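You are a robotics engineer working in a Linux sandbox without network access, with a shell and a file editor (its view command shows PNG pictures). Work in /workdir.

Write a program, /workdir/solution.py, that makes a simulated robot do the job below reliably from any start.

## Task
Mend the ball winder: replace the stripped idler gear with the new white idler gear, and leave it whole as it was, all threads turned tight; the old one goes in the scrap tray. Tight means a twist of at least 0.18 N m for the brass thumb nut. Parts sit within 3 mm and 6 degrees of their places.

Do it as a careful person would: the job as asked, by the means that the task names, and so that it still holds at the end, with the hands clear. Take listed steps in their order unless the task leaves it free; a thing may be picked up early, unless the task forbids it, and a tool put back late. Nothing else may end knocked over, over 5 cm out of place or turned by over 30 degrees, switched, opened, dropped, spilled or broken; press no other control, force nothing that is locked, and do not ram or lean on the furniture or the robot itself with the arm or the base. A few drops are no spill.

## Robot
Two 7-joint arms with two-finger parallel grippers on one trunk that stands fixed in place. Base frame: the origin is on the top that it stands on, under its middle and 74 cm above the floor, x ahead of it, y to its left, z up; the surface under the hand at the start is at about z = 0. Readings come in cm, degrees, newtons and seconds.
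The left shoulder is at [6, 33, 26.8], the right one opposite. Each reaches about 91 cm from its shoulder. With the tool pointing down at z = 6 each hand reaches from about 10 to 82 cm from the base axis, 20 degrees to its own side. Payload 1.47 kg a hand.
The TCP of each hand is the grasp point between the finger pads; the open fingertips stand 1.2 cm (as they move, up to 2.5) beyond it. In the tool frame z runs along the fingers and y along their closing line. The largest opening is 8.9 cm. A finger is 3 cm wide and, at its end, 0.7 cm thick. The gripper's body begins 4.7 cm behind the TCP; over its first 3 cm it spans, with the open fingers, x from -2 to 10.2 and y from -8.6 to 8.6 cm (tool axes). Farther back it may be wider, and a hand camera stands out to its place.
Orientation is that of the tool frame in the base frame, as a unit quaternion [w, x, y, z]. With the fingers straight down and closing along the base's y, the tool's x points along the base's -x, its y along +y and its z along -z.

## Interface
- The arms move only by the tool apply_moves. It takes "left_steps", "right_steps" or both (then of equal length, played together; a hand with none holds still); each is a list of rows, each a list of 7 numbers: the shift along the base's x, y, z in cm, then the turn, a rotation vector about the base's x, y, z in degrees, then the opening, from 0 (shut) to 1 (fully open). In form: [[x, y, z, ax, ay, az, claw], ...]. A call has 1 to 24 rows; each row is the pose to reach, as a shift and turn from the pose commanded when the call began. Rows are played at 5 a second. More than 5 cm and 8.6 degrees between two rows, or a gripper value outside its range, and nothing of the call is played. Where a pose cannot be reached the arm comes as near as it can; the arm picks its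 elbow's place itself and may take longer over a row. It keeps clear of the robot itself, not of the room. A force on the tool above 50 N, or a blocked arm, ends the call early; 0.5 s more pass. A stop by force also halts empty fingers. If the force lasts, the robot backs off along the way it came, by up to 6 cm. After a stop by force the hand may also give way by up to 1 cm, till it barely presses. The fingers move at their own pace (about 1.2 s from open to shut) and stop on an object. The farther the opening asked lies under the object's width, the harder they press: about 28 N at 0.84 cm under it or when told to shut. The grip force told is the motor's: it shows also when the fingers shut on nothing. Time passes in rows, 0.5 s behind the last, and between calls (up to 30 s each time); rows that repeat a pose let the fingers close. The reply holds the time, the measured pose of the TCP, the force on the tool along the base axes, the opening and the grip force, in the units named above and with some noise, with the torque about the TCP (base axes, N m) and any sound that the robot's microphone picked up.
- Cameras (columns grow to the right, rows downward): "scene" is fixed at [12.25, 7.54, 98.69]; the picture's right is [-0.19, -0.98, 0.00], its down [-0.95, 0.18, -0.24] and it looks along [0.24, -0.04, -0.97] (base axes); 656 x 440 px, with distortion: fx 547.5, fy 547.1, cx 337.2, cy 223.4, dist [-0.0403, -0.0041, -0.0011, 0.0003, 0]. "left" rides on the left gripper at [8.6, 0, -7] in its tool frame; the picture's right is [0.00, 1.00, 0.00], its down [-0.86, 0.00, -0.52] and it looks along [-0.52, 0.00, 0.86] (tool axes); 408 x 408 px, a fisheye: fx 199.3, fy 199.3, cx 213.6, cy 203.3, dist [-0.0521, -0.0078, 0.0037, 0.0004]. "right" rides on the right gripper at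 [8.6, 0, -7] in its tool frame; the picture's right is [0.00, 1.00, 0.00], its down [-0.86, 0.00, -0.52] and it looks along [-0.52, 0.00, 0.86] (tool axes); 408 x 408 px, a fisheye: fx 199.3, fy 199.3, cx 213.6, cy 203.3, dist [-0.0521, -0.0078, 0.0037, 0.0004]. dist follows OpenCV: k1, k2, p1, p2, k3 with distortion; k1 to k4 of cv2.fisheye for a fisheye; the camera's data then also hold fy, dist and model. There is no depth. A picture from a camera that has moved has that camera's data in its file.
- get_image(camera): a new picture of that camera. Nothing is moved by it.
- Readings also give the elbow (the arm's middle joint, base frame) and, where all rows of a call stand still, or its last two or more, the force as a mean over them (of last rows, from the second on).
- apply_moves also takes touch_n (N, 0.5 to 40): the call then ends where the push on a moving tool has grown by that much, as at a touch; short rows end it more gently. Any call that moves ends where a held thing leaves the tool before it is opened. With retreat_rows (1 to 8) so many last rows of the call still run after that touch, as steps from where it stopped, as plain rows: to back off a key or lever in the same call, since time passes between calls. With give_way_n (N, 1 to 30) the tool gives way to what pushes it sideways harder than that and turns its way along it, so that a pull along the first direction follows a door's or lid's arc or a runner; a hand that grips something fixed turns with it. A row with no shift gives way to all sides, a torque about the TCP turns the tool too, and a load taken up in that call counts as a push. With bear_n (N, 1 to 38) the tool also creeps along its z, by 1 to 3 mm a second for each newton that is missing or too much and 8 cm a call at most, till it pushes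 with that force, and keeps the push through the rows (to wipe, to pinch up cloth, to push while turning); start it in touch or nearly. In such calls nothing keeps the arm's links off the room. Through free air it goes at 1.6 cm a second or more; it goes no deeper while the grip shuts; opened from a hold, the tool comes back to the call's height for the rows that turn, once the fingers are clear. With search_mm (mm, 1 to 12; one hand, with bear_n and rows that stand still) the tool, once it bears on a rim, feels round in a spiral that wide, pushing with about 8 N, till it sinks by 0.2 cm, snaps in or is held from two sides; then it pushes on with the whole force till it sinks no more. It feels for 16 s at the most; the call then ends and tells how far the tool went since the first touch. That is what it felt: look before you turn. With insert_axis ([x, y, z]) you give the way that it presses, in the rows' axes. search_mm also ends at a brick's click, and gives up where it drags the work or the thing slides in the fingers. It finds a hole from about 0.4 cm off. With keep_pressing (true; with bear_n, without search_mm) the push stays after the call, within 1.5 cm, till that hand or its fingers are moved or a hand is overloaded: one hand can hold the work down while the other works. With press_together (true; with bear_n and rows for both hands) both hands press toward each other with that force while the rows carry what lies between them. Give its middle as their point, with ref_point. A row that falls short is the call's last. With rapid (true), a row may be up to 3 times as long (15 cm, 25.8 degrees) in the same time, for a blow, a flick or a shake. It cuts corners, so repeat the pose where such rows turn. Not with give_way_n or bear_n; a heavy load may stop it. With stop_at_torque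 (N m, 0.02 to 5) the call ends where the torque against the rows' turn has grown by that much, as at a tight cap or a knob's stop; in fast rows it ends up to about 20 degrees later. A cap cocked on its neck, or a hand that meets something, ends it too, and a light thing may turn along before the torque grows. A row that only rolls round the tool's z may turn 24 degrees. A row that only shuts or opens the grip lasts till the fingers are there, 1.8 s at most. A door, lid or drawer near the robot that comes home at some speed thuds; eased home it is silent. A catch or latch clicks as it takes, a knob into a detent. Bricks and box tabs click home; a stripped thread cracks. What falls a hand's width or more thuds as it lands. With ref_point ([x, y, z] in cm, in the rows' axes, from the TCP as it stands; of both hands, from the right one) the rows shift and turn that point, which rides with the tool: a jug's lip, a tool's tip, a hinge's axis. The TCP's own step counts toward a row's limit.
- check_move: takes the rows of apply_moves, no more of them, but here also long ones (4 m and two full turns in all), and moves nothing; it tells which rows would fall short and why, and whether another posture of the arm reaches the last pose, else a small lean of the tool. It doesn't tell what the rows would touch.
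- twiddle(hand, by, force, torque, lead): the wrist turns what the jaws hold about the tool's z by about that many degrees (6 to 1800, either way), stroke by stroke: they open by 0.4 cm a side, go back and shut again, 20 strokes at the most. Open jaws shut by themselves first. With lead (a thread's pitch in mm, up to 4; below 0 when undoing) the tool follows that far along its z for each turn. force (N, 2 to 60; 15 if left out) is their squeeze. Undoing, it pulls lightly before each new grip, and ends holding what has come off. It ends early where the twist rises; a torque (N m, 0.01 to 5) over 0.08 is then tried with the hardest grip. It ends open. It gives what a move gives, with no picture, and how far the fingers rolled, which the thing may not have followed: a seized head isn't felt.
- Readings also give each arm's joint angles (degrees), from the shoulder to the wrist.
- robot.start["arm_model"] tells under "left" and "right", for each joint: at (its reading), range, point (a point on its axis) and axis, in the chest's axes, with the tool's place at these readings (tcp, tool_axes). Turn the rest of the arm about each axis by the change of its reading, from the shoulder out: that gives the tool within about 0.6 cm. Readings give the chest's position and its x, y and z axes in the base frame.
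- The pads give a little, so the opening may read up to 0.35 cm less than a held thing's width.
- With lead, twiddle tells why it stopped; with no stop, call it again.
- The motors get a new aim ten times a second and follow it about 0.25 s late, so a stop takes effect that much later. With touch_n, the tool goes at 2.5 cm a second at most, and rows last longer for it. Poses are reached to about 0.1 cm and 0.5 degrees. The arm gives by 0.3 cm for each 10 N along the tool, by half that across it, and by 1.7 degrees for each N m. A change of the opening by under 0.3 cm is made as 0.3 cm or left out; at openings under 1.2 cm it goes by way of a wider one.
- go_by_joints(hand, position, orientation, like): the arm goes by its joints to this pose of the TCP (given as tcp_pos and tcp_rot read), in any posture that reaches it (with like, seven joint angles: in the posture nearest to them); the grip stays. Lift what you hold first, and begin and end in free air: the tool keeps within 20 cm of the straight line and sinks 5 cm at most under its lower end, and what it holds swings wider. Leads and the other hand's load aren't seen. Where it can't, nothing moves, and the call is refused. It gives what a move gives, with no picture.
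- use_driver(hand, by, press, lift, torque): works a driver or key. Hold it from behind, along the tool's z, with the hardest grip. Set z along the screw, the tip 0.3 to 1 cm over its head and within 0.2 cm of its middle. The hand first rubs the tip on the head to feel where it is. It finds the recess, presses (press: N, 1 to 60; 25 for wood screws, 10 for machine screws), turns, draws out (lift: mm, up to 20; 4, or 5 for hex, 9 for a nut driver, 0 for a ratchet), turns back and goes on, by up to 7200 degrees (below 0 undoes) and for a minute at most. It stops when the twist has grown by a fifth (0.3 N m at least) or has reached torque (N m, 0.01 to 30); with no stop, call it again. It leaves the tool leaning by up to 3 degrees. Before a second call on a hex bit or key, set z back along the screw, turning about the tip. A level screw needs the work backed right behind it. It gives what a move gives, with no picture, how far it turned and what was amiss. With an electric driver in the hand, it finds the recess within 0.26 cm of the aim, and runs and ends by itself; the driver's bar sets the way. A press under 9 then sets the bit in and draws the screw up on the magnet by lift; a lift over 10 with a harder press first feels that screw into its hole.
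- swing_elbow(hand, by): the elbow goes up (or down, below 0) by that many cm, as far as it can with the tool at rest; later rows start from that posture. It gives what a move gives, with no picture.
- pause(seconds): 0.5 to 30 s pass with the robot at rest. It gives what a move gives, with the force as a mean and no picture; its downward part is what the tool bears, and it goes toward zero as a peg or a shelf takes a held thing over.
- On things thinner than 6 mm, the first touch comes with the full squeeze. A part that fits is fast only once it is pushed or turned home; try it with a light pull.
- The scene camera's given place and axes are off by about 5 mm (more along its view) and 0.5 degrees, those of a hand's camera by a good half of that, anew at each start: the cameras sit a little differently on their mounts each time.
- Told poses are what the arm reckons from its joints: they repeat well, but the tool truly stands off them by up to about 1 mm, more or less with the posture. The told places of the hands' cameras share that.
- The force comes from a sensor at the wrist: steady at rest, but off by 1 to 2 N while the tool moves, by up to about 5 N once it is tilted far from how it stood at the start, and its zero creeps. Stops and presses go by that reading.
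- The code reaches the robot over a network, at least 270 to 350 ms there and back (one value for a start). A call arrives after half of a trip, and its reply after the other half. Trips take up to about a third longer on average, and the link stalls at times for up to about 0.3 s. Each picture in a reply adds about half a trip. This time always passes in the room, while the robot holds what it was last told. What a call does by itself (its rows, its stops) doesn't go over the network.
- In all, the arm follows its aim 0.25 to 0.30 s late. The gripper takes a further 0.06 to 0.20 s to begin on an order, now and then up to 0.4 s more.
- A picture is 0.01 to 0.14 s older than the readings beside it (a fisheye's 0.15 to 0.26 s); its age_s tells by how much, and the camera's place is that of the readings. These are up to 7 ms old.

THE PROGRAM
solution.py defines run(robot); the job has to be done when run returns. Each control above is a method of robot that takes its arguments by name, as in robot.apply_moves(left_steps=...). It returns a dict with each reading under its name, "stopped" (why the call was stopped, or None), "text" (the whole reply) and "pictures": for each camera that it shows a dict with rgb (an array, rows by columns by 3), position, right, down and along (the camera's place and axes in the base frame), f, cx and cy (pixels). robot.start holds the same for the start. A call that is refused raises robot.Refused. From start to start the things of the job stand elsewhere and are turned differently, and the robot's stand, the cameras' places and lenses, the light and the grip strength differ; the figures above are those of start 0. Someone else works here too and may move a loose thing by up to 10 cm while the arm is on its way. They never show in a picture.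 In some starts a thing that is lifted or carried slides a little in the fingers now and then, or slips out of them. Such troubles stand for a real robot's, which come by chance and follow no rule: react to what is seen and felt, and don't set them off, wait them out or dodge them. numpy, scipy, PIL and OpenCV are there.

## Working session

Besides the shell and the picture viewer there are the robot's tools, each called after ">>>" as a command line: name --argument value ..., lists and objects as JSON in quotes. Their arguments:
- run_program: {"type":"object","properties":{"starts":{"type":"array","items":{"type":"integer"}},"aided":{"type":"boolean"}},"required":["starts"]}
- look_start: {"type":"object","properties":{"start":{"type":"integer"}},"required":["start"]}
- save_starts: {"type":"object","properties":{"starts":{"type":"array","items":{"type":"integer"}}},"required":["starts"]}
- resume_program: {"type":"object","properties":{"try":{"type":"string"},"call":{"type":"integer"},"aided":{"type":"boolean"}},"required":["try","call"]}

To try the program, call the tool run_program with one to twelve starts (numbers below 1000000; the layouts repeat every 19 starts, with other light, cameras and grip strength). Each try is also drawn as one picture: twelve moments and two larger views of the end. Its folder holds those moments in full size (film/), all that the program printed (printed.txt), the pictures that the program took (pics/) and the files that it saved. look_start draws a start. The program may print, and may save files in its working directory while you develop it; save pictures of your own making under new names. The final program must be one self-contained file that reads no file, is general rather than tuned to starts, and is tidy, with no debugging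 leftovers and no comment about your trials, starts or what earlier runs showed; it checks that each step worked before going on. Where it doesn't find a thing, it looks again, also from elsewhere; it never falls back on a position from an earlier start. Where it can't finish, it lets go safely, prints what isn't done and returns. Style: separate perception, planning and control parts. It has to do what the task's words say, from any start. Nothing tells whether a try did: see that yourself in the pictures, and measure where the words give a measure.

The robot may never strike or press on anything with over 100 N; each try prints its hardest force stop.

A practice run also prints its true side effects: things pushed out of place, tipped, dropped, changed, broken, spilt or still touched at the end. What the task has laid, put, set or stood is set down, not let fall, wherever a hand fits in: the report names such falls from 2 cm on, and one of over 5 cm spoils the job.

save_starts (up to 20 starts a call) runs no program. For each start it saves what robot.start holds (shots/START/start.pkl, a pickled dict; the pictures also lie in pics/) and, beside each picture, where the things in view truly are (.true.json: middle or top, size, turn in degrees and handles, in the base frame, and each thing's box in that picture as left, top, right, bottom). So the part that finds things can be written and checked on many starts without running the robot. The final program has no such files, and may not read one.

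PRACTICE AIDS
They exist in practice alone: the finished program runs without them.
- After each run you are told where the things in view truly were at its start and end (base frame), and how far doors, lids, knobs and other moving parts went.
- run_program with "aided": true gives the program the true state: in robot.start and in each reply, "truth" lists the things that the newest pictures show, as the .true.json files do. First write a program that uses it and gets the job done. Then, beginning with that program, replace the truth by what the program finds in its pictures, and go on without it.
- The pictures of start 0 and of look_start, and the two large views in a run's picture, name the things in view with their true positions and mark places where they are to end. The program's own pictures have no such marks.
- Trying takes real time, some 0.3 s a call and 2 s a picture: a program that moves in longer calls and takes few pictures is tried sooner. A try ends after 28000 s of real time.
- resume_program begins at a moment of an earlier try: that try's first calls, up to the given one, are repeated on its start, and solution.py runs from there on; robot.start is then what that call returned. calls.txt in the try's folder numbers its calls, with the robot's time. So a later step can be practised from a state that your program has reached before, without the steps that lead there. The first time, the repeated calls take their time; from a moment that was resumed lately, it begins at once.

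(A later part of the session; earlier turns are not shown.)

>>> run_program --starts '[64,65,66,67,68,69,70,71,72,73,74,75]'

```text
start 64: the program ran to its end; ended at 930 s after 457 calls; force stops 0; side effects: none; picture: runs/033_start64/film.png
truly, at the start (base frame, cm): drive gear middle [35.5, 16.2, 4.2], turned -90.0 degrees; white idler gear middle [44.2, 8.1, 2.0], turned 53.0 degrees; gear cover middle [35.5, 12.0, 4.6], turned -90.0 degrees; brass thumb nut middle [35.5, 22.2, 6.2], turned -90.0 degrees; brass thumb nut middle [35.5, 1.8, 6.2], turned -90.0 degrees; winder crank middle [34.1, 16.2, 8.1], turned -90.0 degrees; winding cone middle [35.5, 7.8, 10.1], turned -90.0 degrees; stripped idler gear middle [35.5, 11.0, 3.7], turned -90.0 degrees; scrap tray top [44.5, -18.0, 1.3], turned -90.0 degrees; scrap tray middle [44.5, -18.0, 1.9], turned -90.0 degrees; ball winder base middle [35.5, 12.0, 4.0], turned -90.0 degrees; brown project board middle [38.5, 12.0, 0.5], turned -90.0 degrees; winder leaflet middle [67.5, 12.0, 13.3], turned -90.0 degrees
truly, at the end (base frame, cm): drive gear middle [35.1, 16.4, 4.2], turned -89.0 degrees; cone pinion middle [35.3, 8.0, 4.2], turned -89.0 degrees; white idler gear middle [35.2, 11.3, 3.7], turned 54.0 degrees; gear cover middle [35.1, 12.3, 4.6], turned -89.0 degrees; brass thumb nut middle [35.0, 22.4, 6.2], turned 87.0 degrees; brass thumb nut middle [35.4, 2.0, 6.2], turned 86.0 degrees; winder crank middle [33.7, 16.4, 8.1], turned -89.0 degrees; winding cone middle [35.3, 8.0, 10.1], turned -91.0 degrees; stripped idler gear middle [44.5, -18.0, 2.4], turned -90.0 degrees; scrap tray top [44.5, -18.0, 1.3], turned -90.0 degrees; yellow jumper middle [36.2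, 73.6, 2.8], its own corners (two of the hem, then the upper outer ends) [[45.8, 72.3, 1.0], [27.7, 64.6, 0.8], [31.6, 72.0, 0.8], [35.7, 79.1, 0.9]], the middle of its top edge [37.6, 66.8, 0.6], 20% lying open; canvas basket middle [36.0, 73.4, 3.5], turned -90.0 degrees
The winder is mended.
time 930.2 calls 457

start 65: the program ran to its end; ended at 747 s after 397 calls; force stops 0; side effects: none; picture: runs/033_start65/film.png
truly, at the start (base frame, cm): drive gear middle [35.5, 16.2, 4.2], turned -90.0 degrees; cone pinion middle [35.5, 7.8, 4.2], turned -90.0 degrees; white idler gear middle [37.7, -8.0, 2.0], turned 141.0 degrees; gear cover middle [35.5, 12.0, 4.6], turned -90.0 degrees; brass thumb nut middle [35.5, 22.2, 6.2], turned -90.0 degrees; brass thumb nut middle [35.5, 1.8, 6.2], turned -90.0 degrees; winder crank middle [34.1, 16.2, 8.1], turned -90.0 degrees; winding cone middle [35.5, 7.8, 10.1], turned -90.0 degrees; stripped idler gear middle [35.5, 11.0, 3.7], turned -90.0 degrees; scrap tray top [44.5, -18.0, 1.3], turned -90.0 degrees; ball winder base middle [35.5, 12.0, 4.0], turned -90.0 degrees; brown project board middle [38.5, 12.0, 0.5], turned -90.0 degrees; scrap tray middle [44.5, -18.0, 1.9], turned -90.0 degrees; winder leaflet middle [67.5, 12.0, 13.3], turned -90.0 degrees
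truly, at the end (base frame, cm): drive gear middle [35.5, 16.1, 4.2], turned -90.0 degrees; cone pinion middle [35.5, 7.7, 4.2], turned -90.0 degrees; white idler gear middle [35.5, 11.0, 3.7], turned 141.0 degrees; gear cover middle [46.6, 11.8, 1.7], turned -90.0 degrees; brass thumb nut middle [35.6, 28.1, 1.7], turned -85.0 degrees; brass thumb nut middle [43.5, -4.1, 1.7], turned -67.0 degrees; winder crank middle [25.2, 16.0, 3.3], turned -91.0 degrees; winding cone middle [25.4, -2.0, 5.3], turned -91.0 degrees; stripped idler gear middle [44.4, -17.8, 2.4], turned -89.0 degrees; scrap tray top [44.5, -18.0, 1.3], turned -90.0 degrees; yellow jumper middle [36.2, 73.6, 2.8], its own corners (two of the hem, then the upper outer ends) [[45.9, 72.3, 1.0], [27.7, 64.6, 0.8], [31.6, 72.0, 0.8], [35.7, 79.0, 0.9]], the middle of its top edge [37.7, 66.8, 0.6], 20% lying open; canvas basket middle [36.0, 73.4, 3.5], turned -90.0 degrees
While fitting the cover: the winder does not look as it should
Not done: fitting the cover; fitting the nut by the crank; fitting the nut by the cone; fitting the crank; fitting the cone; checking the scrap tray
time 746.5 calls 397

start 66: the program ran to its end; ended at 886 s after 446 calls; force stops 0; side effects: none; picture: runs/033_start66/film.png
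truly, at the start (base frame, cm): drive gear middle [30.5, -28.8, 4.2], turned -90.0 degrees; cone pinion middle [30.5, -37.2, 4.2], turned -90.0 degrees; white idler gear middle [34.7, -49.5, 2.0], turned -71.0 degrees; gear cover middle [30.5, -33.0, 4.6], turned -90.0 degrees; brass thumb nut middle [30.5, -22.8, 6.2], turned -90.0 degrees; brass thumb nut middle [30.5, -43.2, 6.2], turned -90.0 degrees; winder crank middle [29.1, -28.8, 8.1], turned -90.0 degrees; winding cone middle [30.5, -37.2, 10.1], turned -90.0 degrees; stripped idler gear middle [30.5, -34.0, 3.7], turned -90.0 degrees; scrap tray top [32.4, -61.2, 1.3], turned -18.0 degrees; scrap tray middle [32.4, -61.2, 1.9], turned -18.0 degrees; winder leaflet middle [62.5, -33.0, 13.3], turned -90.0 degrees; ball winder base middle [30.5, -33.0, 4.0], turned -90.0 degrees; brown project board middle [33.5, -33.0, 0.5], turned -90.0 degrees
truly, at the end (base frame, cm): drive gear middle [30.5, -28.9, 4.2], turned -90.0 degrees; cone pinion middle [30.5, -37.3, 4.2], turned -90.0 degrees; white idler gear middle [30.5, -34.1, 3.7], turned -73.0 degrees; gear cover middle [30.4, -33.1, 4.6], turned -90.0 degrees; brass thumb nut middle [30.5, -22.9, 6.2], turned 109.0 degrees; brass thumb nut middle [30.5, -43.3, 6.2], turned 75.0 degrees; winder crank middle [29.1, -28.9, 8.1], turned -90.0 degrees; winding cone middle [30.5, -37.3, 10.1], turned -90.0 degrees; stripped idler gear middle [32.4, -61.4, 2.4], turned -120.0 degrees; scrap tray top [32.4, -61.2, 1.3], turned -18.0 degrees; scrap tray middle [32.4, -61.2, 1.9], turned -18.0 degrees; ball winder base middle [30.5, -33.1, 4.0], turned -90.0 degrees; brown project board middle [33.6, -33.1, 0.5], turned -90.0 degrees; yellow jumper middle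 [31.2, 28.6, 2.8], its own corners (two of the hem, then the upper outer ends) [[40.9, 27.3, 1.0], [22.7, 19.6, 0.8], [26.6, 27.0, 0.8], [30.7, 34.0, 0.9]], the middle of its top edge [32.7, 21.8, 0.6], 20% lying open; canvas basket middle [31.0, 28.4, 3.5], turned -90.0 degrees
The winder is mended.
time 886.1 calls 446

start 67: the program ran to its end; ended at 905 s after 463 calls; force stops 0; side effects: none; picture: runs/033_start67/film.png
truly, at the start (base frame, cm): drive gear middle [30.5, -28.8, 4.2], turned -90.0 degrees; cone pinion middle [30.5, -37.2, 4.2], turned -90.0 degrees; white idler gear middle [38.3, -50.7, 2.0], turned 88.0 degrees; gear cover middle [30.5, -33.0, 4.6], turned -90.0 degrees; brass thumb nut middle [30.5, -22.8, 6.2], turned -90.0 degrees; brass thumb nut middle [30.5, -43.2, 6.2], turned -90.0 degrees; winder crank middle [29.1, -28.8, 8.1], turned -90.0 degrees; winding cone middle [30.5, -37.2, 10.1], turned -90.0 degrees; stripped idler gear middle [30.5, -34.0, 3.7], turned -90.0 degrees; scrap tray top [39.5, -63.0, 1.3], turned -90.0 degrees; scrap tray middle [39.5, -63.0, 1.9], turned -90.0 degrees; winder leaflet middle [62.6, -32.3, 13.3], turned -90.0 degrees; ball winder base middle [30.5, -33.0, 4.0], turned -90.0 degrees; brown project board middle [33.5, -33.0, 0.5], turned -90.0 degrees
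truly, at the end (base frame, cm): drive gear middle [29.8, -28.8, 4.2], turned -89.0 degrees; cone pinion middle [30.0, -37.2, 4.2], turned -89.0 degrees; white idler gear middle [29.8, -34.0, 3.7], turned 89.0 degrees; gear cover middle [29.8, -32.9, 4.6], turned -90.0 degrees; brass thumb nut middle [29.7, -22.8, 6.2], turned 116.0 degrees; brass thumb nut middle [30.0, -43.2, 6.2], turned 59.0 degrees; winder crank middle [28.4, -28.8, 8.2], turned -89.0 degrees; winding cone middle [29.9, -37.2, 10.1], turned -90.0 degrees; stripped idler gear middle [39.5, -63.4, 2.4], turned -90.0 degrees; scrap tray top [39.5, -63.0, 1.3], turned -90.0 degrees; scrap tray middle [39.5, -63.0, 1.9], turned -90.0 degrees; ball winder base middle [29.9, -33.0, 4.0], turned -89.0 degrees; brown project board middle [33.5, -33.0, 0.5], turned -90.0 degrees; yellow jumper middle [31.2, 28.6, 2.8], its own corners (two of the hem, then the upper outer ends) [[40.9, 27.3, 1.0], [22.7, 19.6, 0.8], [26.6, 27.0, 0.8], [30.7, 34.0, 0.9]], the middle of its top edge [32.7, 21.8, 0.6], 20% lying open; canvas basket middle [31.0, 28.4, 3.5], turned -90.0 degrees
While fitting the crank: the crank does not snap home
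The winder is mended.
time 904.8 calls 463

start 68: the program ran to its end; ended at 898 s after 449 calls; force stops 0; side effects: none; picture: runs/033_start68/film.png
truly, at the start (base frame, cm): drive gear middle [35.5, 16.2, 4.2], turned -90.0 degrees; cone pinion middle [35.5, 7.8, 4.2], turned -90.0 degrees; white idler gear middle [41.3, -6.3, 2.0], turned -77.0 degrees; gear cover middle [35.5, 12.0, 4.6], turned -90.0 degrees; brass thumb nut middle [35.5, 22.2, 6.2], turned -90.0 degrees; brass thumb nut middle [35.5, 1.8, 6.2], turned -90.0 degrees; winder crank middle [34.1, 16.2, 8.1], turned -90.0 degrees; winding cone middle [35.5, 7.8, 10.1], turned -90.0 degrees; stripped idler gear middle [35.5, 11.0, 3.7], turned -90.0 degrees; scrap tray top [44.5, -18.0, 1.3], turned -90.0 degrees; scrap tray middle [44.5, -18.0, 1.9], turned -90.0 degrees; ball winder base middle [35.5, 12.0, 4.0], turned -90.0 degrees; brown project board middle [38.5, 12.0, 0.5], turned -90.0 degrees; winder leaflet middle [67.5, 12.0, 13.3], turned -90.0 degrees
truly, at the end (base frame, cm): drive gear middle [35.4, 16.3, 4.2], turned -90.0 degrees; cone pinion middle [35.4, 7.9, 4.2], turned -90.0 degrees; white idler gear middle [35.3, 11.1, 3.7], turned -76.0 degrees; gear cover middle [35.4, 12.2, 4.6], turned -90.0 degrees; brass thumb nut middle [35.4, 22.3, 6.2], turned 104.0 degrees; brass thumb nut middle [35.4, 1.9, 6.2], turned 78.0 degrees; winder crank middle [34.0, 16.3, 8.1], turned -91.0 degrees; winding cone middle [35.4, 7.9, 10.1], turned -89.0 degrees; stripped idler gear middle [44.5, -17.8, 2.4], turned -77.0 degrees; scrap tray top [44.5, -18.0, 1.3], turned -90.0 degrees; yellow jumper middle [36.2, 73.6, 2.8], its own corners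 (two of the hem, then the upper outer ends) [[45.8, 72.3, 1.0], [27.7, 64.6, 0.8], [31.6, 72.0, 0.8], [35.7, 79.1, 0.9]], the middle of its top edge [37.6, 66.8, 0.6], 20% lying open; canvas basket middle [36.0, 73.4, 3.5], turned -90.0 degrees
The winder is mended.
time 897.4 calls 449

start 69: the program ran to its end; ended at 1013 s after 497 calls; force stops 0; side effects: none; picture: runs/033_start69/film.png
truly, at the start (base frame, cm): drive gear middle [35.5, -23.8, 4.2], turned -90.0 degrees; cone pinion middle [35.5, -32.2, 4.2], turned -90.0 degrees; white idler gear middle [33.1, -45.5, 2.0], turned 71.0 degrees; gear cover middle [35.5, -28.0, 4.6], turned -90.0 degrees; brass thumb nut middle [35.5, -17.8, 6.2], turned -90.0 degrees; brass thumb nut middle [35.5, -38.2, 6.2], turned -90.0 degrees; winder crank middle [34.1, -23.8, 8.1], turned -90.0 degrees; winding cone middle [35.5, -32.2, 10.1], turned -90.0 degrees; stripped idler gear middle [35.5, -29.0, 3.7], turned -90.0 degrees; scrap tray top [44.5, -58.0, 1.3], turned -90.0 degrees; ball winder base middle [35.5, -28.0, 4.0], turned -90.0 degrees; scrap tray middle [44.5, -58.0, 1.9], turned -90.0 degrees; brown project board middle [38.5, -28.0, 0.5], turned -90.0 degrees; winder leaflet middle [68.1, -28.8, 13.3], turned -89.0 degrees
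truly, at the end (base frame, cm): drive gear middle [35.4, -23.8, 4.2], turned -90.0 degrees; cone pinion middle [35.4, -32.2, 4.2], turned -90.0 degrees; white idler gear middle [35.4, -29.0, 3.7], turned 72.0 degrees; gear cover middle [35.3, -28.0, 4.6], turned -90.0 degrees; brass thumb nut middle [35.4, -17.8, 6.2], turned 73.0 degrees; brass thumb nut middle [35.4, -38.2, 6.2], turned 128.0 degrees; winder crank middle [34.0, -23.8, 8.1], turned -90.0 degrees; winding cone middle [35.4, -32.2, 10.1], turned -87.0 degrees; stripped idler gear middle [44.6, -58.0, 2.4], turned -90.0 degrees; scrap tray top [44.5, -58.0, 1.3], turned -90.0 degrees; scrap tray middle [44.5, -58.0, 1.9], turned -90.0 degrees; yellow jumper middle [36.2, 33.6, 2.8], its own corners (two of the hem, then the upper outer ends) [[45.9, 32.3, 1.0], [27.7, 24.6, 0.8], [31.6, 32.0, 0.8], [35.7, 39.1, 0.9]], the middle of its top edge [37.7, 26.8, 0.6], 20% lying open; canvas basket middle [36.0, 33.4, 3.5], turned -90.0 degrees; ball winder base middle [35.4, -28.0, 4.0], turned -90.0 degrees; brown project board middle [38.5, -28.0, 0.5], turned -90.0 degrees
While taking off the nut by the cone: the nut by the cone slipped out of the fingers
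The winder is mended.
time 1012.3 calls 497

start 70: the program ran to its end; ended at 1011 s after 517 calls; force stops 0; side effects: none; picture: runs/033_start70/film.png
truly, at the start (base frame, cm): drive gear middle [35.5, -18.8, 4.2], turned -90.0 degrees; cone pinion middle [35.5, -27.2, 4.2], turned -90.0 degrees; white idler gear middle [44.0, -32.2, 2.0], turned 31.0 degrees; gear cover middle [35.5, -23.0, 4.6], turned -90.0 degrees; brass thumb nut middle [35.5, -12.8, 6.2], turned -90.0 degrees; brass thumb nut middle [35.5, -33.2, 6.2], turned -90.0 degrees; winder crank middle [34.1, -18.8, 8.1], turned -90.0 degrees; winding cone middle [35.5, -27.2, 10.1], turned -90.0 degrees; stripped idler gear middle [35.5, -24.0, 3.7], turned -90.0 degrees; scrap tray top [44.5, -53.0, 1.3], turned -90.0 degrees; winder leaflet middle [68.1, -18.6, 13.3], turned -90.0 degrees; ball winder base middle [35.5, -23.0, 4.0], turned -90.0 degrees; brown project board middle [38.5, -23.0, 0.5], turned -90.0 degrees; scrap tray middle [44.5, -53.0, 1.9], turned -90.0 degrees
truly, at the end (base frame, cm): drive gear middle [35.5, -18.9, 4.2], turned -90.0 degrees; cone pinion middle [35.5, -27.3, 4.2], turned -90.0 degrees; white idler gear middle [35.5, -24.1, 3.7], turned 105.0 degrees; gear cover middle [35.5, -23.0, 4.6], turned -90.0 degrees; brass thumb nut middle [35.4, -12.9, 6.2], turned 96.0 degrees; brass thumb nut middle [35.5, -33.3, 6.2], turned 96.0 degrees; winder crank middle [34.1, -18.8, 8.1], turned -91.0 degrees; winding cone middle [35.5, -27.3, 10.1], turned -90.0 degrees; stripped idler gear middle [44.5, -53.3, 2.4], turned -90.0 degrees; scrap tray top [44.5, -53.0, 1.3], turned -90.0 degrees; yellow jumper middle [36.2, 38.6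, 2.8], its own corners (two of the hem, then the upper outer ends) [[45.9, 37.3, 1.0], [27.7, 29.6, 0.8], [31.6, 37.0, 0.8], [35.7, 44.1, 0.9]], the middle of its top edge [37.7, 31.8, 0.6], 20% lying open; scrap tray middle [44.5, -53.0, 1.9], turned -90.0 degrees; canvas basket middle [36.0, 38.4, 3.5], turned -90.0 degrees; ball winder base middle [35.5, -23.1, 4.0], turned -90.0 degrees
While taking off the crank: the hand was stopped on its way
While taking off the crank: the crank did not meet its place
The winder is mended.
time 1010.9 calls 517

start 71: the program ran to its end; ended at 852 s after 446 calls; force stops 0; side effects: none; picture: runs/033_start71/film.png
truly, at the start (base frame, cm): drive gear middle [35.5, -23.8, 4.2], turned -90.0 degrees; cone pinion middle [35.5, -32.2, 4.2], turned -90.0 degrees; white idler gear middle [44.3, -25.9, 2.0], turned 136.0 degrees; gear cover middle [35.5, -28.0, 4.6], turned -90.0 degrees; brass thumb nut middle [35.5, -17.8, 6.2], turned -90.0 degrees; brass thumb nut middle [35.5, -38.2, 6.2], turned -90.0 degrees; winder crank middle [34.1, -23.8, 8.1], turned -90.0 degrees; winding cone middle [35.5, -32.2, 10.1], turned -90.0 degrees; stripped idler gear middle [35.5, -29.0, 3.7], turned -90.0 degrees; scrap tray top [44.5, -58.0, 1.3], turned -90.0 degrees; scrap tray middle [44.5, -58.0, 1.9], turned -90.0 degrees; ball winder base middle [35.5, -28.0, 4.0], turned -90.0 degrees; brown project board middle [38.5, -28.0, 0.5], turned -90.0 degrees; winder leaflet middle [67.8, -21.1, 13.3], turned -91.0 degrees
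truly, at the end (base frame, cm): drive gear middle [35.3, -23.7, 4.2], turned -90.0 degrees; cone pinion middle [35.3, -32.1, 4.2], turned -90.0 degrees; white idler gear middle [35.3, -28.9, 3.7], turned 135.0 degrees; gear cover middle [35.2, -28.0, 4.6], turned -90.0 degrees; brass thumb nut middle [35.3, -17.7, 6.2], turned 108.0 degrees; brass thumb nut middle [35.3, -38.1, 6.2], turned 88.0 degrees; winder crank middle [33.9, -23.7, 8.1], turned -90.0 degrees; winding cone middle [35.3, -32.1, 10.1], turned -89.0 degrees; stripped idler gear middle [44.5, -58.2, 2.4], turned -90.0 degrees; scrap tray top [44.5, -58.0, 1.3], turned -90.0 degrees; scrap tray middle [44.5, -58.0, 1.9], turned -90.0 degrees; yellow jumper middle [36.2, 33.6, 2.8], its own corners (two of the hem, then the upper outer ends) [[45.9, 32.3, 1.0], [27.7, 24.6, 0.8], [31.6, 32.0, 0.8], [35.7, 39.0, 0.9]], the middle of its top edge [37.7, 26.8, 0.6], 20% lying open; canvas basket middle [36.0, 33.4, 3.5], turned -90.0 degrees; ball winder base middle [35.3, -27.9, 4.0], turned -90.0 degrees; brown project board middle [38.5, -27.9, 0.5], turned -90.0 degrees
The winder is mended.
time 852.3 calls 446

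start 72: the program ran to its end; ended at 918 s after 456 calls; force stops 0; side effects: none; picture: runs/033_start72/film.png
truly, at the start (base frame, cm): drive gear middle [35.5, -28.8, 4.2], turned -90.0 degrees; cone pinion middle [35.5, -37.2, 4.2], turned -90.0 degrees; white idler gear middle [42.2, -50.2, 2.0], turned -11.0 degrees; gear cover middle [35.5, -33.0, 4.6], turned -90.0 degrees; brass thumb nut middle [35.5, -22.8, 6.2], turned -90.0 degrees; brass thumb nut middle [35.5, -43.2, 6.2], turned -90.0 degrees; winder crank middle [34.1, -28.8, 8.1], turned -90.0 degrees; winding cone middle [35.5, -37.2, 10.1], turned -90.0 degrees; stripped idler gear middle [35.5, -34.0, 3.7], turned -90.0 degrees; scrap tray top [37.1, -59.2, 1.3], turned 170.0 degrees; scrap tray middle [37.1, -59.2, 1.9], turned 170.0 degrees; ball winder base middle [35.5, -33.0, 4.0], turned -90.0 degrees; brown project board middle [38.5, -33.0, 0.5], turned -90.0 degrees; winder leaflet middle [67.5, -33.0, 13.3], turned -90.0 degrees; canvas basket middle [36.0, 28.4, 3.5], turned -90.0 degrees; yellow jumper middle [36.2, 28.6, 2.8], its own corners (two of the hem, then the upper outer ends) [[45.9, 27.3, 1.0], [27.7, 19.6, 0.8], [31.6, 27.0, 0.8], [35.7, 34.1, 0.9]], the middle of its top edge [37.7, 21.8, 0.6], 20% lying open
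truly, at the end (base frame, cm): drive gear middle [35.3, -28.6, 4.2], turned -91.0 degrees; cone pinion middle [35.3, -37.0, 4.2], turned -91.0 degrees; white idler gear middle [35.2, -33.8, 3.7], turned 39.0 degrees; gear cover middle [35.3, -32.8, 4.6], turned -91.0 degrees; brass thumb nut middle [35.4, -22.6, 6.2], turned 105.0 degrees; brass thumb nut middle [35.2, -43.0, 6.2], turned 104.0 degrees; winder crank middle [33.9, -28.6, 8.1], turned -91.0 degrees; winding cone middle [35.3, -37.0, 10.1], turned -90.0 degrees; stripped idler gear middle [37.1, -59.1, 2.4], turned -90.0 degrees; scrap tray top [37.1, -59.2, 1.3], turned 170.0 degrees; scrap tray middle [37.1, -59.2, 1.9], turned 170.0 degrees; ball winder base middle [35.3, -32.8, 4.0], turned -91.0 degrees; yellow jumper middle [36.2, 28.6, 2.8], its own corners (two of the hem, then the upper outer ends) [[45.9, 27.3, 1.0], [27.7, 19.6, 0.8], [31.6, 27.0, 0.8], [35.7, 34.1, 0.9]], the middle of its top edge [37.7, 21.8, 0.6], 20% lying open; brown project board middle [38.5, -32.9, 0.5], turned -90.0 degrees; canvas basket middle [36.0, 28.4, 3.5], turned -90.0 degrees
The winder is mended.
time 918.0 calls 456

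start 73: the program ran to its end; ended at 276 s after 173 calls; force stops 0; side effects: none; picture: runs/033_start73/film.png
truly, at the start (base frame, cm): drive gear middle [35.5, 16.2, 4.2], turned -90.0 degrees; cone pinion middle [35.5, 7.8, 4.2], turned -90.0 degrees; white idler gear middle [42.2, -4.5, 2.0], turned -36.0 degrees; gear cover middle [35.5, 12.0, 4.6], turned -90.0 degrees; brass thumb nut middle [35.5, 22.2, 6.2], turned -90.0 degrees; brass thumb nut middle [35.5, 1.8, 6.2], turned -90.0 degrees; winder crank middle [34.1, 16.2, 8.1], turned -90.0 degrees; winding cone middle [35.5, 7.8, 10.1], turned -90.0 degrees; stripped idler gear middle [35.5, 11.0, 3.7], turned -90.0 degrees; scrap tray top [44.5, -18.0, 1.3], turned -90.0 degrees; scrap tray middle [44.5, -18.0, 1.9], turned -90.0 degrees; ball winder base middle [35.5, 12.0, 4.0], turned -90.0 degrees; brown project board middle [38.5, 12.0, 0.5], turned -90.0 degrees; winder leaflet middle [67.9, 13.9, 13.3], turned -90.0 degrees; yellow jumper middle [36.2, 73.6, 2.8], its own corners (two of the hem, then the upper outer ends) [[45.9, 72.3, 1.0], [27.7, 64.6, 0.8], [31.6, 72.0, 0.8], [35.7, 79.0, 0.9]], the middle of its top edge [37.7, 66.8, 0.6], 20% lying open; canvas basket middle [36.0, 73.4, 3.5], turned -90.0 degrees
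truly, at the end (base frame, cm): drive gear middle [33.9, 16.6, 4.2], turned -103.0 degrees; cone pinion middle [32.0, 8.5, 4.2], turned -103.0 degrees; white idler gear middle [42.2, -4.5, 2.0], turned -36.0 degrees; gear cover middle [33.0, 12.6, 4.6], turned -103.0 degrees; brass thumb nut middle [35.3, 22.5, 6.2], turned -103.0 degrees; brass thumb nut middle [30.7, 2.6, 6.2], turned -103.0 degrees; winder crank middle [32.6, 17.0, 8.1], turned -103.0 degrees; winding cone middle [32.0, 8.5, 10.1], turned -91.0 degrees; stripped idler gear middle [32.8, 11.6, 3.7], turned -103.0 degrees; scrap tray top [44.5, -18.0, 1.3], turned -90.0 degrees; yellow jumper middle [36.2, 73.6, 2.8], its own corners (two of the hem, then the upper outer ends) [[45.9, 72.3, 1.0], [27.7, 64.6, 0.8], [31.6, 72.0, 0.8], [35.7, 79.0, 0.9]], the middle of its top edge [37.7, 66.8, 0.6], 20% lying open; canvas basket middle [36.0, 73.4, 3.5], turned -90.0 degrees
While taking off the cone: the cone does not come off
Not done: taking off the cone; taking off the crank; taking off the nut by the crank; taking off the nut by the cone; taking off the cover; scrapping the stripped gear; fitting the white gear; fitting the cover; fitting the nut by the crank; fitting the nut by the cone; fitting the crank; fitting the cone; checking the scrap tray
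time 275.4 calls 173

start 74: the program ran to its end; ended at 898 s after 450 calls; force stops 0; side effects: none; picture: runs/033_start74/film.png
truly, at the start (base frame, cm): drive gear middle [35.5, 16.2, 4.2], turned -90.0 degrees; cone pinion middle [35.5, 7.8, 4.2], turned -90.0 degrees; white idler gear middle [43.7, -8.6, 2.0], turned -96.0 degrees; gear cover middle [35.5, 12.0, 4.6], turned -90.0 degrees; brass thumb nut middle [35.5, 22.2, 6.2], turned -90.0 degrees; brass thumb nut middle [35.5, 1.8, 6.2], turned -90.0 degrees; winder crank middle [34.1, 16.2, 8.1], turned -90.0 degrees; winding cone middle [35.5, 7.8, 10.1], turned -90.0 degrees; stripped idler gear middle [35.5, 11.0, 3.7], turned -90.0 degrees; scrap tray top [44.5, -18.0, 1.3], turned -90.0 degrees; scrap tray middle [44.5, -18.0, 1.9], turned -90.0 degrees; ball winder base middle [35.5, 12.0, 4.0], turned -90.0 degrees; brown project board middle [38.5, 12.0, 0.5], turned -90.0 degrees; winder leaflet middle [67.5, 12.0, 13.3], turned -90.0 degrees
truly, at the end (base frame, cm): drive gear middle [35.3, 16.2, 4.2], turned -89.0 degrees; cone pinion middle [35.4, 7.8, 4.2], turned -89.0 degrees; white idler gear middle [35.3, 11.0, 3.7], turned -97.0 degrees; gear cover middle [35.3, 12.1, 4.6], turned -89.0 degrees; brass thumb nut middle [35.2, 22.2, 6.2], turned 78.0 degrees; brass thumb nut middle [35.4, 1.8, 6.2], turned 81.0 degrees; winder crank middle [33.9, 16.2, 8.1], turned -89.0 degrees; winding cone middle [35.4, 7.8, 10.1], turned -90.0 degrees; stripped idler gear middle [44.5, -17.7, 2.4], turned -90.0 degrees; scrap tray top [44.5, -18.0, 1.3], turned -90.0 degrees; yellow jumper middle [36.2, 73.6, 2.8], its own corners (two of the hem, then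 the upper outer ends) [[45.8, 72.3, 1.0], [27.7, 64.6, 0.8], [31.6, 72.0, 0.8], [35.7, 79.1, 0.9]], the middle of its top edge [37.6, 66.8, 0.6], 20% lying open; canvas basket middle [36.0, 73.4, 3.5], turned -90.0 degrees
The winder is mended.
time 897.7 calls 450

start 75: the program ran to its end; ended at 916 s after 453 calls; force stops 0; side effects: none; picture: runs/033_start75/film.png
truly, at the start (base frame, cm): drive gear middle [30.5, 11.2, 4.2], turned -90.0 degrees; cone pinion middle [30.5, 2.8, 4.2], turned -90.0 degrees; white idler gear middle [39.3, 0.6, 2.0], turned 171.0 degrees; gear cover middle [30.5, 7.0, 4.6], turned -90.0 degrees; brass thumb nut middle [30.5, 17.2, 6.2], turned -90.0 degrees; brass thumb nut middle [30.5, -3.2, 6.2], turned -90.0 degrees; winder crank middle [29.1, 11.2, 8.1], turned -90.0 degrees; winding cone middle [30.5, 2.8, 10.1], turned -90.0 degrees; stripped idler gear middle [30.5, 6.0, 3.7], turned -90.0 degrees; scrap tray top [29.9, -19.4, 1.3], turned 165.0 degrees; scrap tray middle [29.9, -19.4, 1.9], turned 165.0 degrees; winder leaflet middle [62.8, 8.1, 13.3], turned -90.0 degrees; ball winder base middle [30.5, 7.0, 4.0], turned -90.0 degrees; brown project board middle [33.5, 7.0, 0.5], turned -90.0 degrees
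truly, at the end (base frame, cm): drive gear middle [30.4, 11.2, 4.2], turned -90.0 degrees; cone pinion middle [30.4, 2.8, 4.2], turned -90.0 degrees; white idler gear middle [30.3, 6.0, 3.7], turned -129.0 degrees; gear cover middle [30.3, 7.0, 4.6], turned -90.0 degrees; brass thumb nut middle [30.3, 17.2, 6.2], turned 61.0 degrees; brass thumb nut middle [30.4, -3.2, 6.2], turned 95.0 degrees; winder crank middle [28.9, 11.1, 8.1], turned -88.0 degrees; winding cone middle [30.4, 2.8, 10.1], turned -90.0 degrees; stripped idler gear middle [29.9, -19.3, 2.4], turned -91.0 degrees; scrap tray top [29.9, -19.4, 1.3], turned 165.0 degrees; yellow jumper middle [31.2, 68.6, 2.8], its own corners (two of the hem, then the upper outer ends) [[40.9, 67.3, 1.0], [22.7, 59.6, 0.8], [26.6, 67.0, 0.8], [30.7, 74.0, 0.9]], the middle of its top edge [32.7, 61.8, 0.6], 20% lying open; canvas basket middle [31.0, 68.4, 3.5], turned -90.0 degrees
The winder is mended.
time 915.9 calls 453
```

```bash
cd /workdir && grep -n "taking off the cone" -A32 runs/033_start73/log.txt | grep -v settle | head -64 | cut -c1-260
```

```text
44:== taking off the cone
45-#13 l t=36 14 [  -8.82   25.92   -1.49    0.09   -0.28 -106.62    0.57]  p=[35.43  7.76 17.05] f=-90.0 tl=0.3 F=[0.3 0.  0.2] T=-0.01 o=5.07 j7=-53 
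46-#14 picture
47-   follow_winder winder -> True [35.44 11.89  0.9 ]  e=0.90/835 cpu=0.4
49-#15 l t=38 1 [ 0.   -0.07  0.    0.08  0.24 -0.15  0.57]  p=[35.42  7.62 17.01] f=-90.2 tl=0.1 F=[ 0.2 -0.1  0.1] T=-0.01 o=5.07 j7=-53 
50-#16 l t=41 9 [ 0.01  0.07 -4.01 -0.08 -0.08  0.01  0.57] {'touch_n': 4.0} p=[35.47  7.69 12.95] f=-90.2 tl=0.1 F=[ 0.1 -0.1  0.2] T=-0.01 o=5.07 j7=-52 
51-#17 picture
52-   follow_winder winder -> True [35.44 11.9   0.9 ]  e=0.83/614 cpu=0.4
53-#18 l t=43 1 [-0.05  0.01  0.05 -0.08 -0.08 -0.03  0.57]  p=[35.49  7.68 13.1 ] f=-90.2 tl=0.1 F=[0.  0.1 0.2] T=-0.02 o=5.07 j7=-52 
54-#19 l t=45 2 [0. 0. 0. 0. 0. 0. 0.]  p=[35.51  7.67 13.11] f=-90.2 tl=0.1 F=[1.4 0.  0.4] T=-0.01 o=3.43 j7=-52 
55-#20 l t=46 7 [0.  0.  1.8 0.  0.  0.  0. ] {'touch_n': 14} p=[35.44  7.66 13.11] f=-90.2 tl=0.1 F=[ 0.6 -0.2  0.3] T=0.00 o=3.43 j7=-52 stopped in row 4 (left hand): the force on the tool changed by as much as was asked; the commanded pose now lies on the r
56-#21 l t=48 4 [0. 0. 0. 0. 0. 0. 0.]  p=[35.44  7.66 13.11] f=-90.0 tl=0.1 F=[ 0.6 -0.3  0. ] T=0.03 o=3.43 j7=-52 
57-#22 l t=49 1 [ 0.07  0.01  0.   -0.    0.   -0.16  0.  ]  p=[35.45  7.66 13.11] f=-90.2 tl=0.3 F=[-2.1 -1.2  0.5] T=0.03 o=3.43 j7=-52 
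58-#23 l t=51 2 [0.   0.   0.   0.   0.   0.   0.57]  p=[35.49  7.77 13.11] f=-90.2 tl=0.3 F=[0.2 0.1 0.3] T=-0.01 o=5.0 j7=-52 
59-#24 l t=52 4 [0.   0.   4.   0.   0.   0.   0.57]  p=[35.47  7.67 17.11] f=-90.0 tl=0.3 F=[0.2 0.  0.1] T=-0.01 o=5.0 j7=-53 
60-!! SETBACK the cone does not come off
61:== taking off the cone
62-#25 l t=53 1 [0.   0.   0.57 0.   0.   0.   0.57]  p=[35.47  7.68 17.68] f=-90.2 tl=0.3 F=[0.2 0.1 0.2] T=-0.01 o=5.0 j7=-54 
63-#26 l t=54 1 [-0.05  0.02  0.   -0.08 -0.24 -0.03  0.57]  p=[35.46  7.68 17.69] f=-90.6 tl=0.4 F=[ 0.2 -0.1  0.2] T=-0.01 o=5.0 j7=-54 
64-#27 picture
65-   follow_winder winder -> True [35.38 11.88  0.9 ]  e=0.89/851 cpu=0.4
67-#28 l t=56 1 [-0.11 -0.    0.    0.16  0.32  0.2   0.57]  p=[35.38  7.73 17.66] f=-90.0 tl=0.3 F=[ 0.3 -0.1  0.2] T=-0.01 o=5.0 j7=-54 
68-#29 l t=59 10 [-0.03 -0.05 -4.66 -0.08 -0.24 -0.45  0.57] {'touch_n': 4.0} p=[35.31  7.65 13.05] f=-90.6 tl=0.3 F=[0.1 0.1 0.3] T=-0.01 o=5.0 j7=-53 
69-#30 picture
70-   follow_winder winder -> True [35.39 11.88  0.9 ]  e=0.82/613 cpu=0.4
71-#31 l t=61 1 [ 0.06  0.03 -0.05  0.08  0.24  0.35  0.57]  p=[35.41  7.75 13.04] f=-90.3 tl=0.1 F=[0.2 0.1 0.3] T=-0.01 o=5.0 j7=-52 
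72-#32 l t=63 2 [0. 0. 0. 0. 0. 0. 0.]  p=[35.43  7.73 13.07] f=-90.3 tl=0.1 F=[1.  0.1 0.7] T=-0.01 o=3.47 j7=-52 
73-#33 l t=65 6 [0.  0.  1.8 0.  0.  0.  0. ] {'touch_n': 14} p=[35.18  7.76 13.06] f=-90.5 tl=0.2 F=[-3.6  1.3  1.7] T=-0.07 o=3.47 j7=-52 stopped in row 4 (left hand): the force on the tool changed by as much as was asked; the commanded pose now lies on the 
74-#34 l t=67 4 [0. 0. 0. 0. 0. 0. 0.]  p=[35.18  7.76 13.06] f=-90.5 tl=0.2 F=[-4.9  2.   2.7] T=-0.08 o=3.47 j7=-52 
75-#35 l t=68 1 [ 0.25 -0.03  0.01 -0.24 -0.08  0.16  0.  ]  p=[35.2   7.77 13.06] f=-90.4 tl=0.3 F=[-9.  3.  5.] T=-0.11 o=3.47 j7=-53 
76-#36 l t=70 2 [0.   0.   0.   0.   0.   0.   0.57]  p=[35.18  7.77 13.05] f=-90.3 tl=0.2 F=[0.2 0.1 0.3] T=-0.01 o=5.03 j7=-53 
77-#37 l t=71 4 [0.   0.   4.   0.   0.   0.   0.57]  p=[35.67  7.67 17.07] f=-89.9 tl=0.3 F=[0.2 0.  0.1] T=-0.01 o=5.03 j7=-53 
78-!! SETBACK the cone does not come off
79:== taking off the cone
80-#38 l t=72 1 [0.   0.   0.92 0.   0.   0.   0.57]  p=[35.66  7.66 18.03] f=-89.9 tl=0.3 F=[0.  0.2 0.1] T=-0.01 o=5.03 j7=-54 
81-#39 l t=74 1 [-0.29  0.02 -0.04  0.24  0.24 -0.38  0.57]  p=[35.35  7.67 17.88] f=-90.4 tl=0.3 F=[0.1 0.  0.3] T=0.00 o=5.03 j7=-54 
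82-#40 picture
83-   follow_winder winder -> True [35.22 11.93  0.9 ]  e=0.90/849 cpu=0.4
85-#41 l t=76 1 [-0.24  0.06  0.   -0.08 -0.24 -1.08  0.57]  p=[35.18  7.76 17.99] f=-91.5 tl=0.3 F=[0.2 0.  0.3] T=-0.01 o=5.03 j7=-55 
86-#42 l t=78 10 [-0.07 -0.03 -4.99  0.25  0.24 -0.02  0.57] {'touch_n': 4.0} p=[35.09  7.7  12.99] f=-91.4 tl=0.4 F=[0.2 0.  0.4] T=-0.01 o=5.03 j7=-54 
87-#43 picture
88-   follow_winder winder -> True [35.2 11.9  0.9]  e=0.83/611 cpu=0.3
89-#44 l t=80 1 [ 0.   -0.    0.01 -0.09 -0.4  -0.06  0.57]  p=[35.06  7.71 12.99] f=-91.5 tl=0.1 F=[0.1 0.  0.4] T=-0.01 o=5.03 j7=-54 
90-#45 l t=82 2 [0. 0. 0. 0. 0. 0. 0.]  p=[35.16  7.7  13.03] f=-91.5 tl=0.4 F=[2.9 0.  0.2] T=0.00 o=3.47 j7=-53 
91-#46 l t=84 6 [0.  0.  1.8 0.  0.  0.  0. ] {'touch_n': 14} p=[34.67  7.77 13.04] f=-91.9 tl=0.0 F=[-4.4  1.9  2.1] T=0.05 o=3.47 j7=-54 stopped in row 5 (left hand): the force on the tool changed by as much as was asked; the commanded pose now lies on the r
92-#47 l t=86 4 [0. 0. 0. 0. 0. 0. 0.]  p=[34.68  7.76 13.04] f=-91.8 tl=0.2 F=[-6.8  1.8  4.3] T=-0.07 o=3.47 j7=-54 
93-#48 l t=87 1 [ 0.48 -0.06 -0.01 -0.33 -0.32  0.32  0.  ]  p=[34.84  7.76 13.08] f=-91.6 tl=0.8 F=[-13.9   3.3   7.4] T=-0.10 o=3.47 j7=-54 
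94-#49 l t=89 2 [0.   0.   0.   0.   0.   0.   0.57]  p=[34.71  7.76 13.02] f=-91.7 tl=0.4 F=[0.2 0.  0.2] T=-0.01 o=5.03 j7=-53 
95-#50 l t=91 4 [0.   0.   4.   0.   0.   0.   0.57]  p=[35.52  7.64 17.07] f=-91.1 tl=0.8 F=[0.1 0.  0.1] T=-0.01 o=5.03 j7=-54 
96-!! SETBACK the cone does not come off
97:== taking off the cone
98-#51 l t=92 1 [0.   0.   0.93 0.   0.   0.   0.57]  p=[35.47  7.68 17.95] f=-91.1 tl=0.7 F=[0.2 0.  0.2] T=-0.01 o=5.03 j7=-55 
99-#52 l t=93 1 [-0.38  0.02  0.05  0.41  0.56 -0.3   0.57]  p=[35.12  7.7  18.03] f=-91.5 tl=0.3 F=[ 0.2 -0.2  0. ] T=-0.02 o=5.03 j7=-55 
100-#53 l t=94 1 [-0.03 -0.   -0.36  0.08 -0.24  0.02  0.57]  p=[35.05  7.72 17.65] f=-91.5 tl=0.5 F=[ 0.4 -0.2  0.2] T=-0.01 o=5.03 j7=-54 
101-#54 picture
102-   follow_winder winder -> True [34.87 11.94  0.9 ]  e=0.91/818 cpu=0.4
104-#55 l t=96 1 [-0.41  0.03  0.   -0.49  0.01 -1.74  0.57]  p=[34.66  7.74 17.62] f=-93.3 tl=0.3 F=[ 0.2 -0.1  0.2] T=-0.01 o=5.03 j7=-56 
105-#56 l t=99 10 [-0.02  0.01 -4.62  0.25  0.24  0.12  0.57] {'touch_n': 4.0} p=[34.68  7.73 13.06] f=-93.3 tl=0.3 F=[ 0.2 -0.1  0.4] T=-0.01 o=5.03 j7=-55 
106-#57 picture
107-   follow_winder winder -> True [34.87 11.96  0.9 ]  e=0.84/613 cpu=0.4
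108-#58 l t=101 1 [-0.05  0.03 -0.06 -0.01 -0.32  0.11  0.57]  p=[34.62  7.75 13.03] f=-93.3 tl=0.3 F=[ 0.2 -0.2  0.2] T=-0.01 o=5.03 j7=-55 
109-#59 l t=103 2 [0. 0. 0. 0. 0. 0. 0.]  p=[34.67  7.76 13.03] f=-93.3 tl=0.3 F=[2.3 0.  0.5] T=-0.01 o=3.47 j7=-55 
110-#60 l t=104 7 [0.  0.  1.8 0.  0.  0.  0. ] {'touch_n': 14} p=[34.37  7.8  13.03] f=-93.6 tl=0.2 F=[-5.8  2.6  3.7] T=-0.08 o=3.47 j7=-55 stopped in row 4 (left hand): the force on the tool changed by as much as was asked; the commanded pose now lies on th
111-#61 l t=106 4 [0. 0. 0. 0. 0. 0. 0.]  p=[34.37  7.79 13.03] f=-93.3 tl=0.3 F=[-4.3  0.7  2.7] T=-0.08 o=3.47 j7=-55 
```

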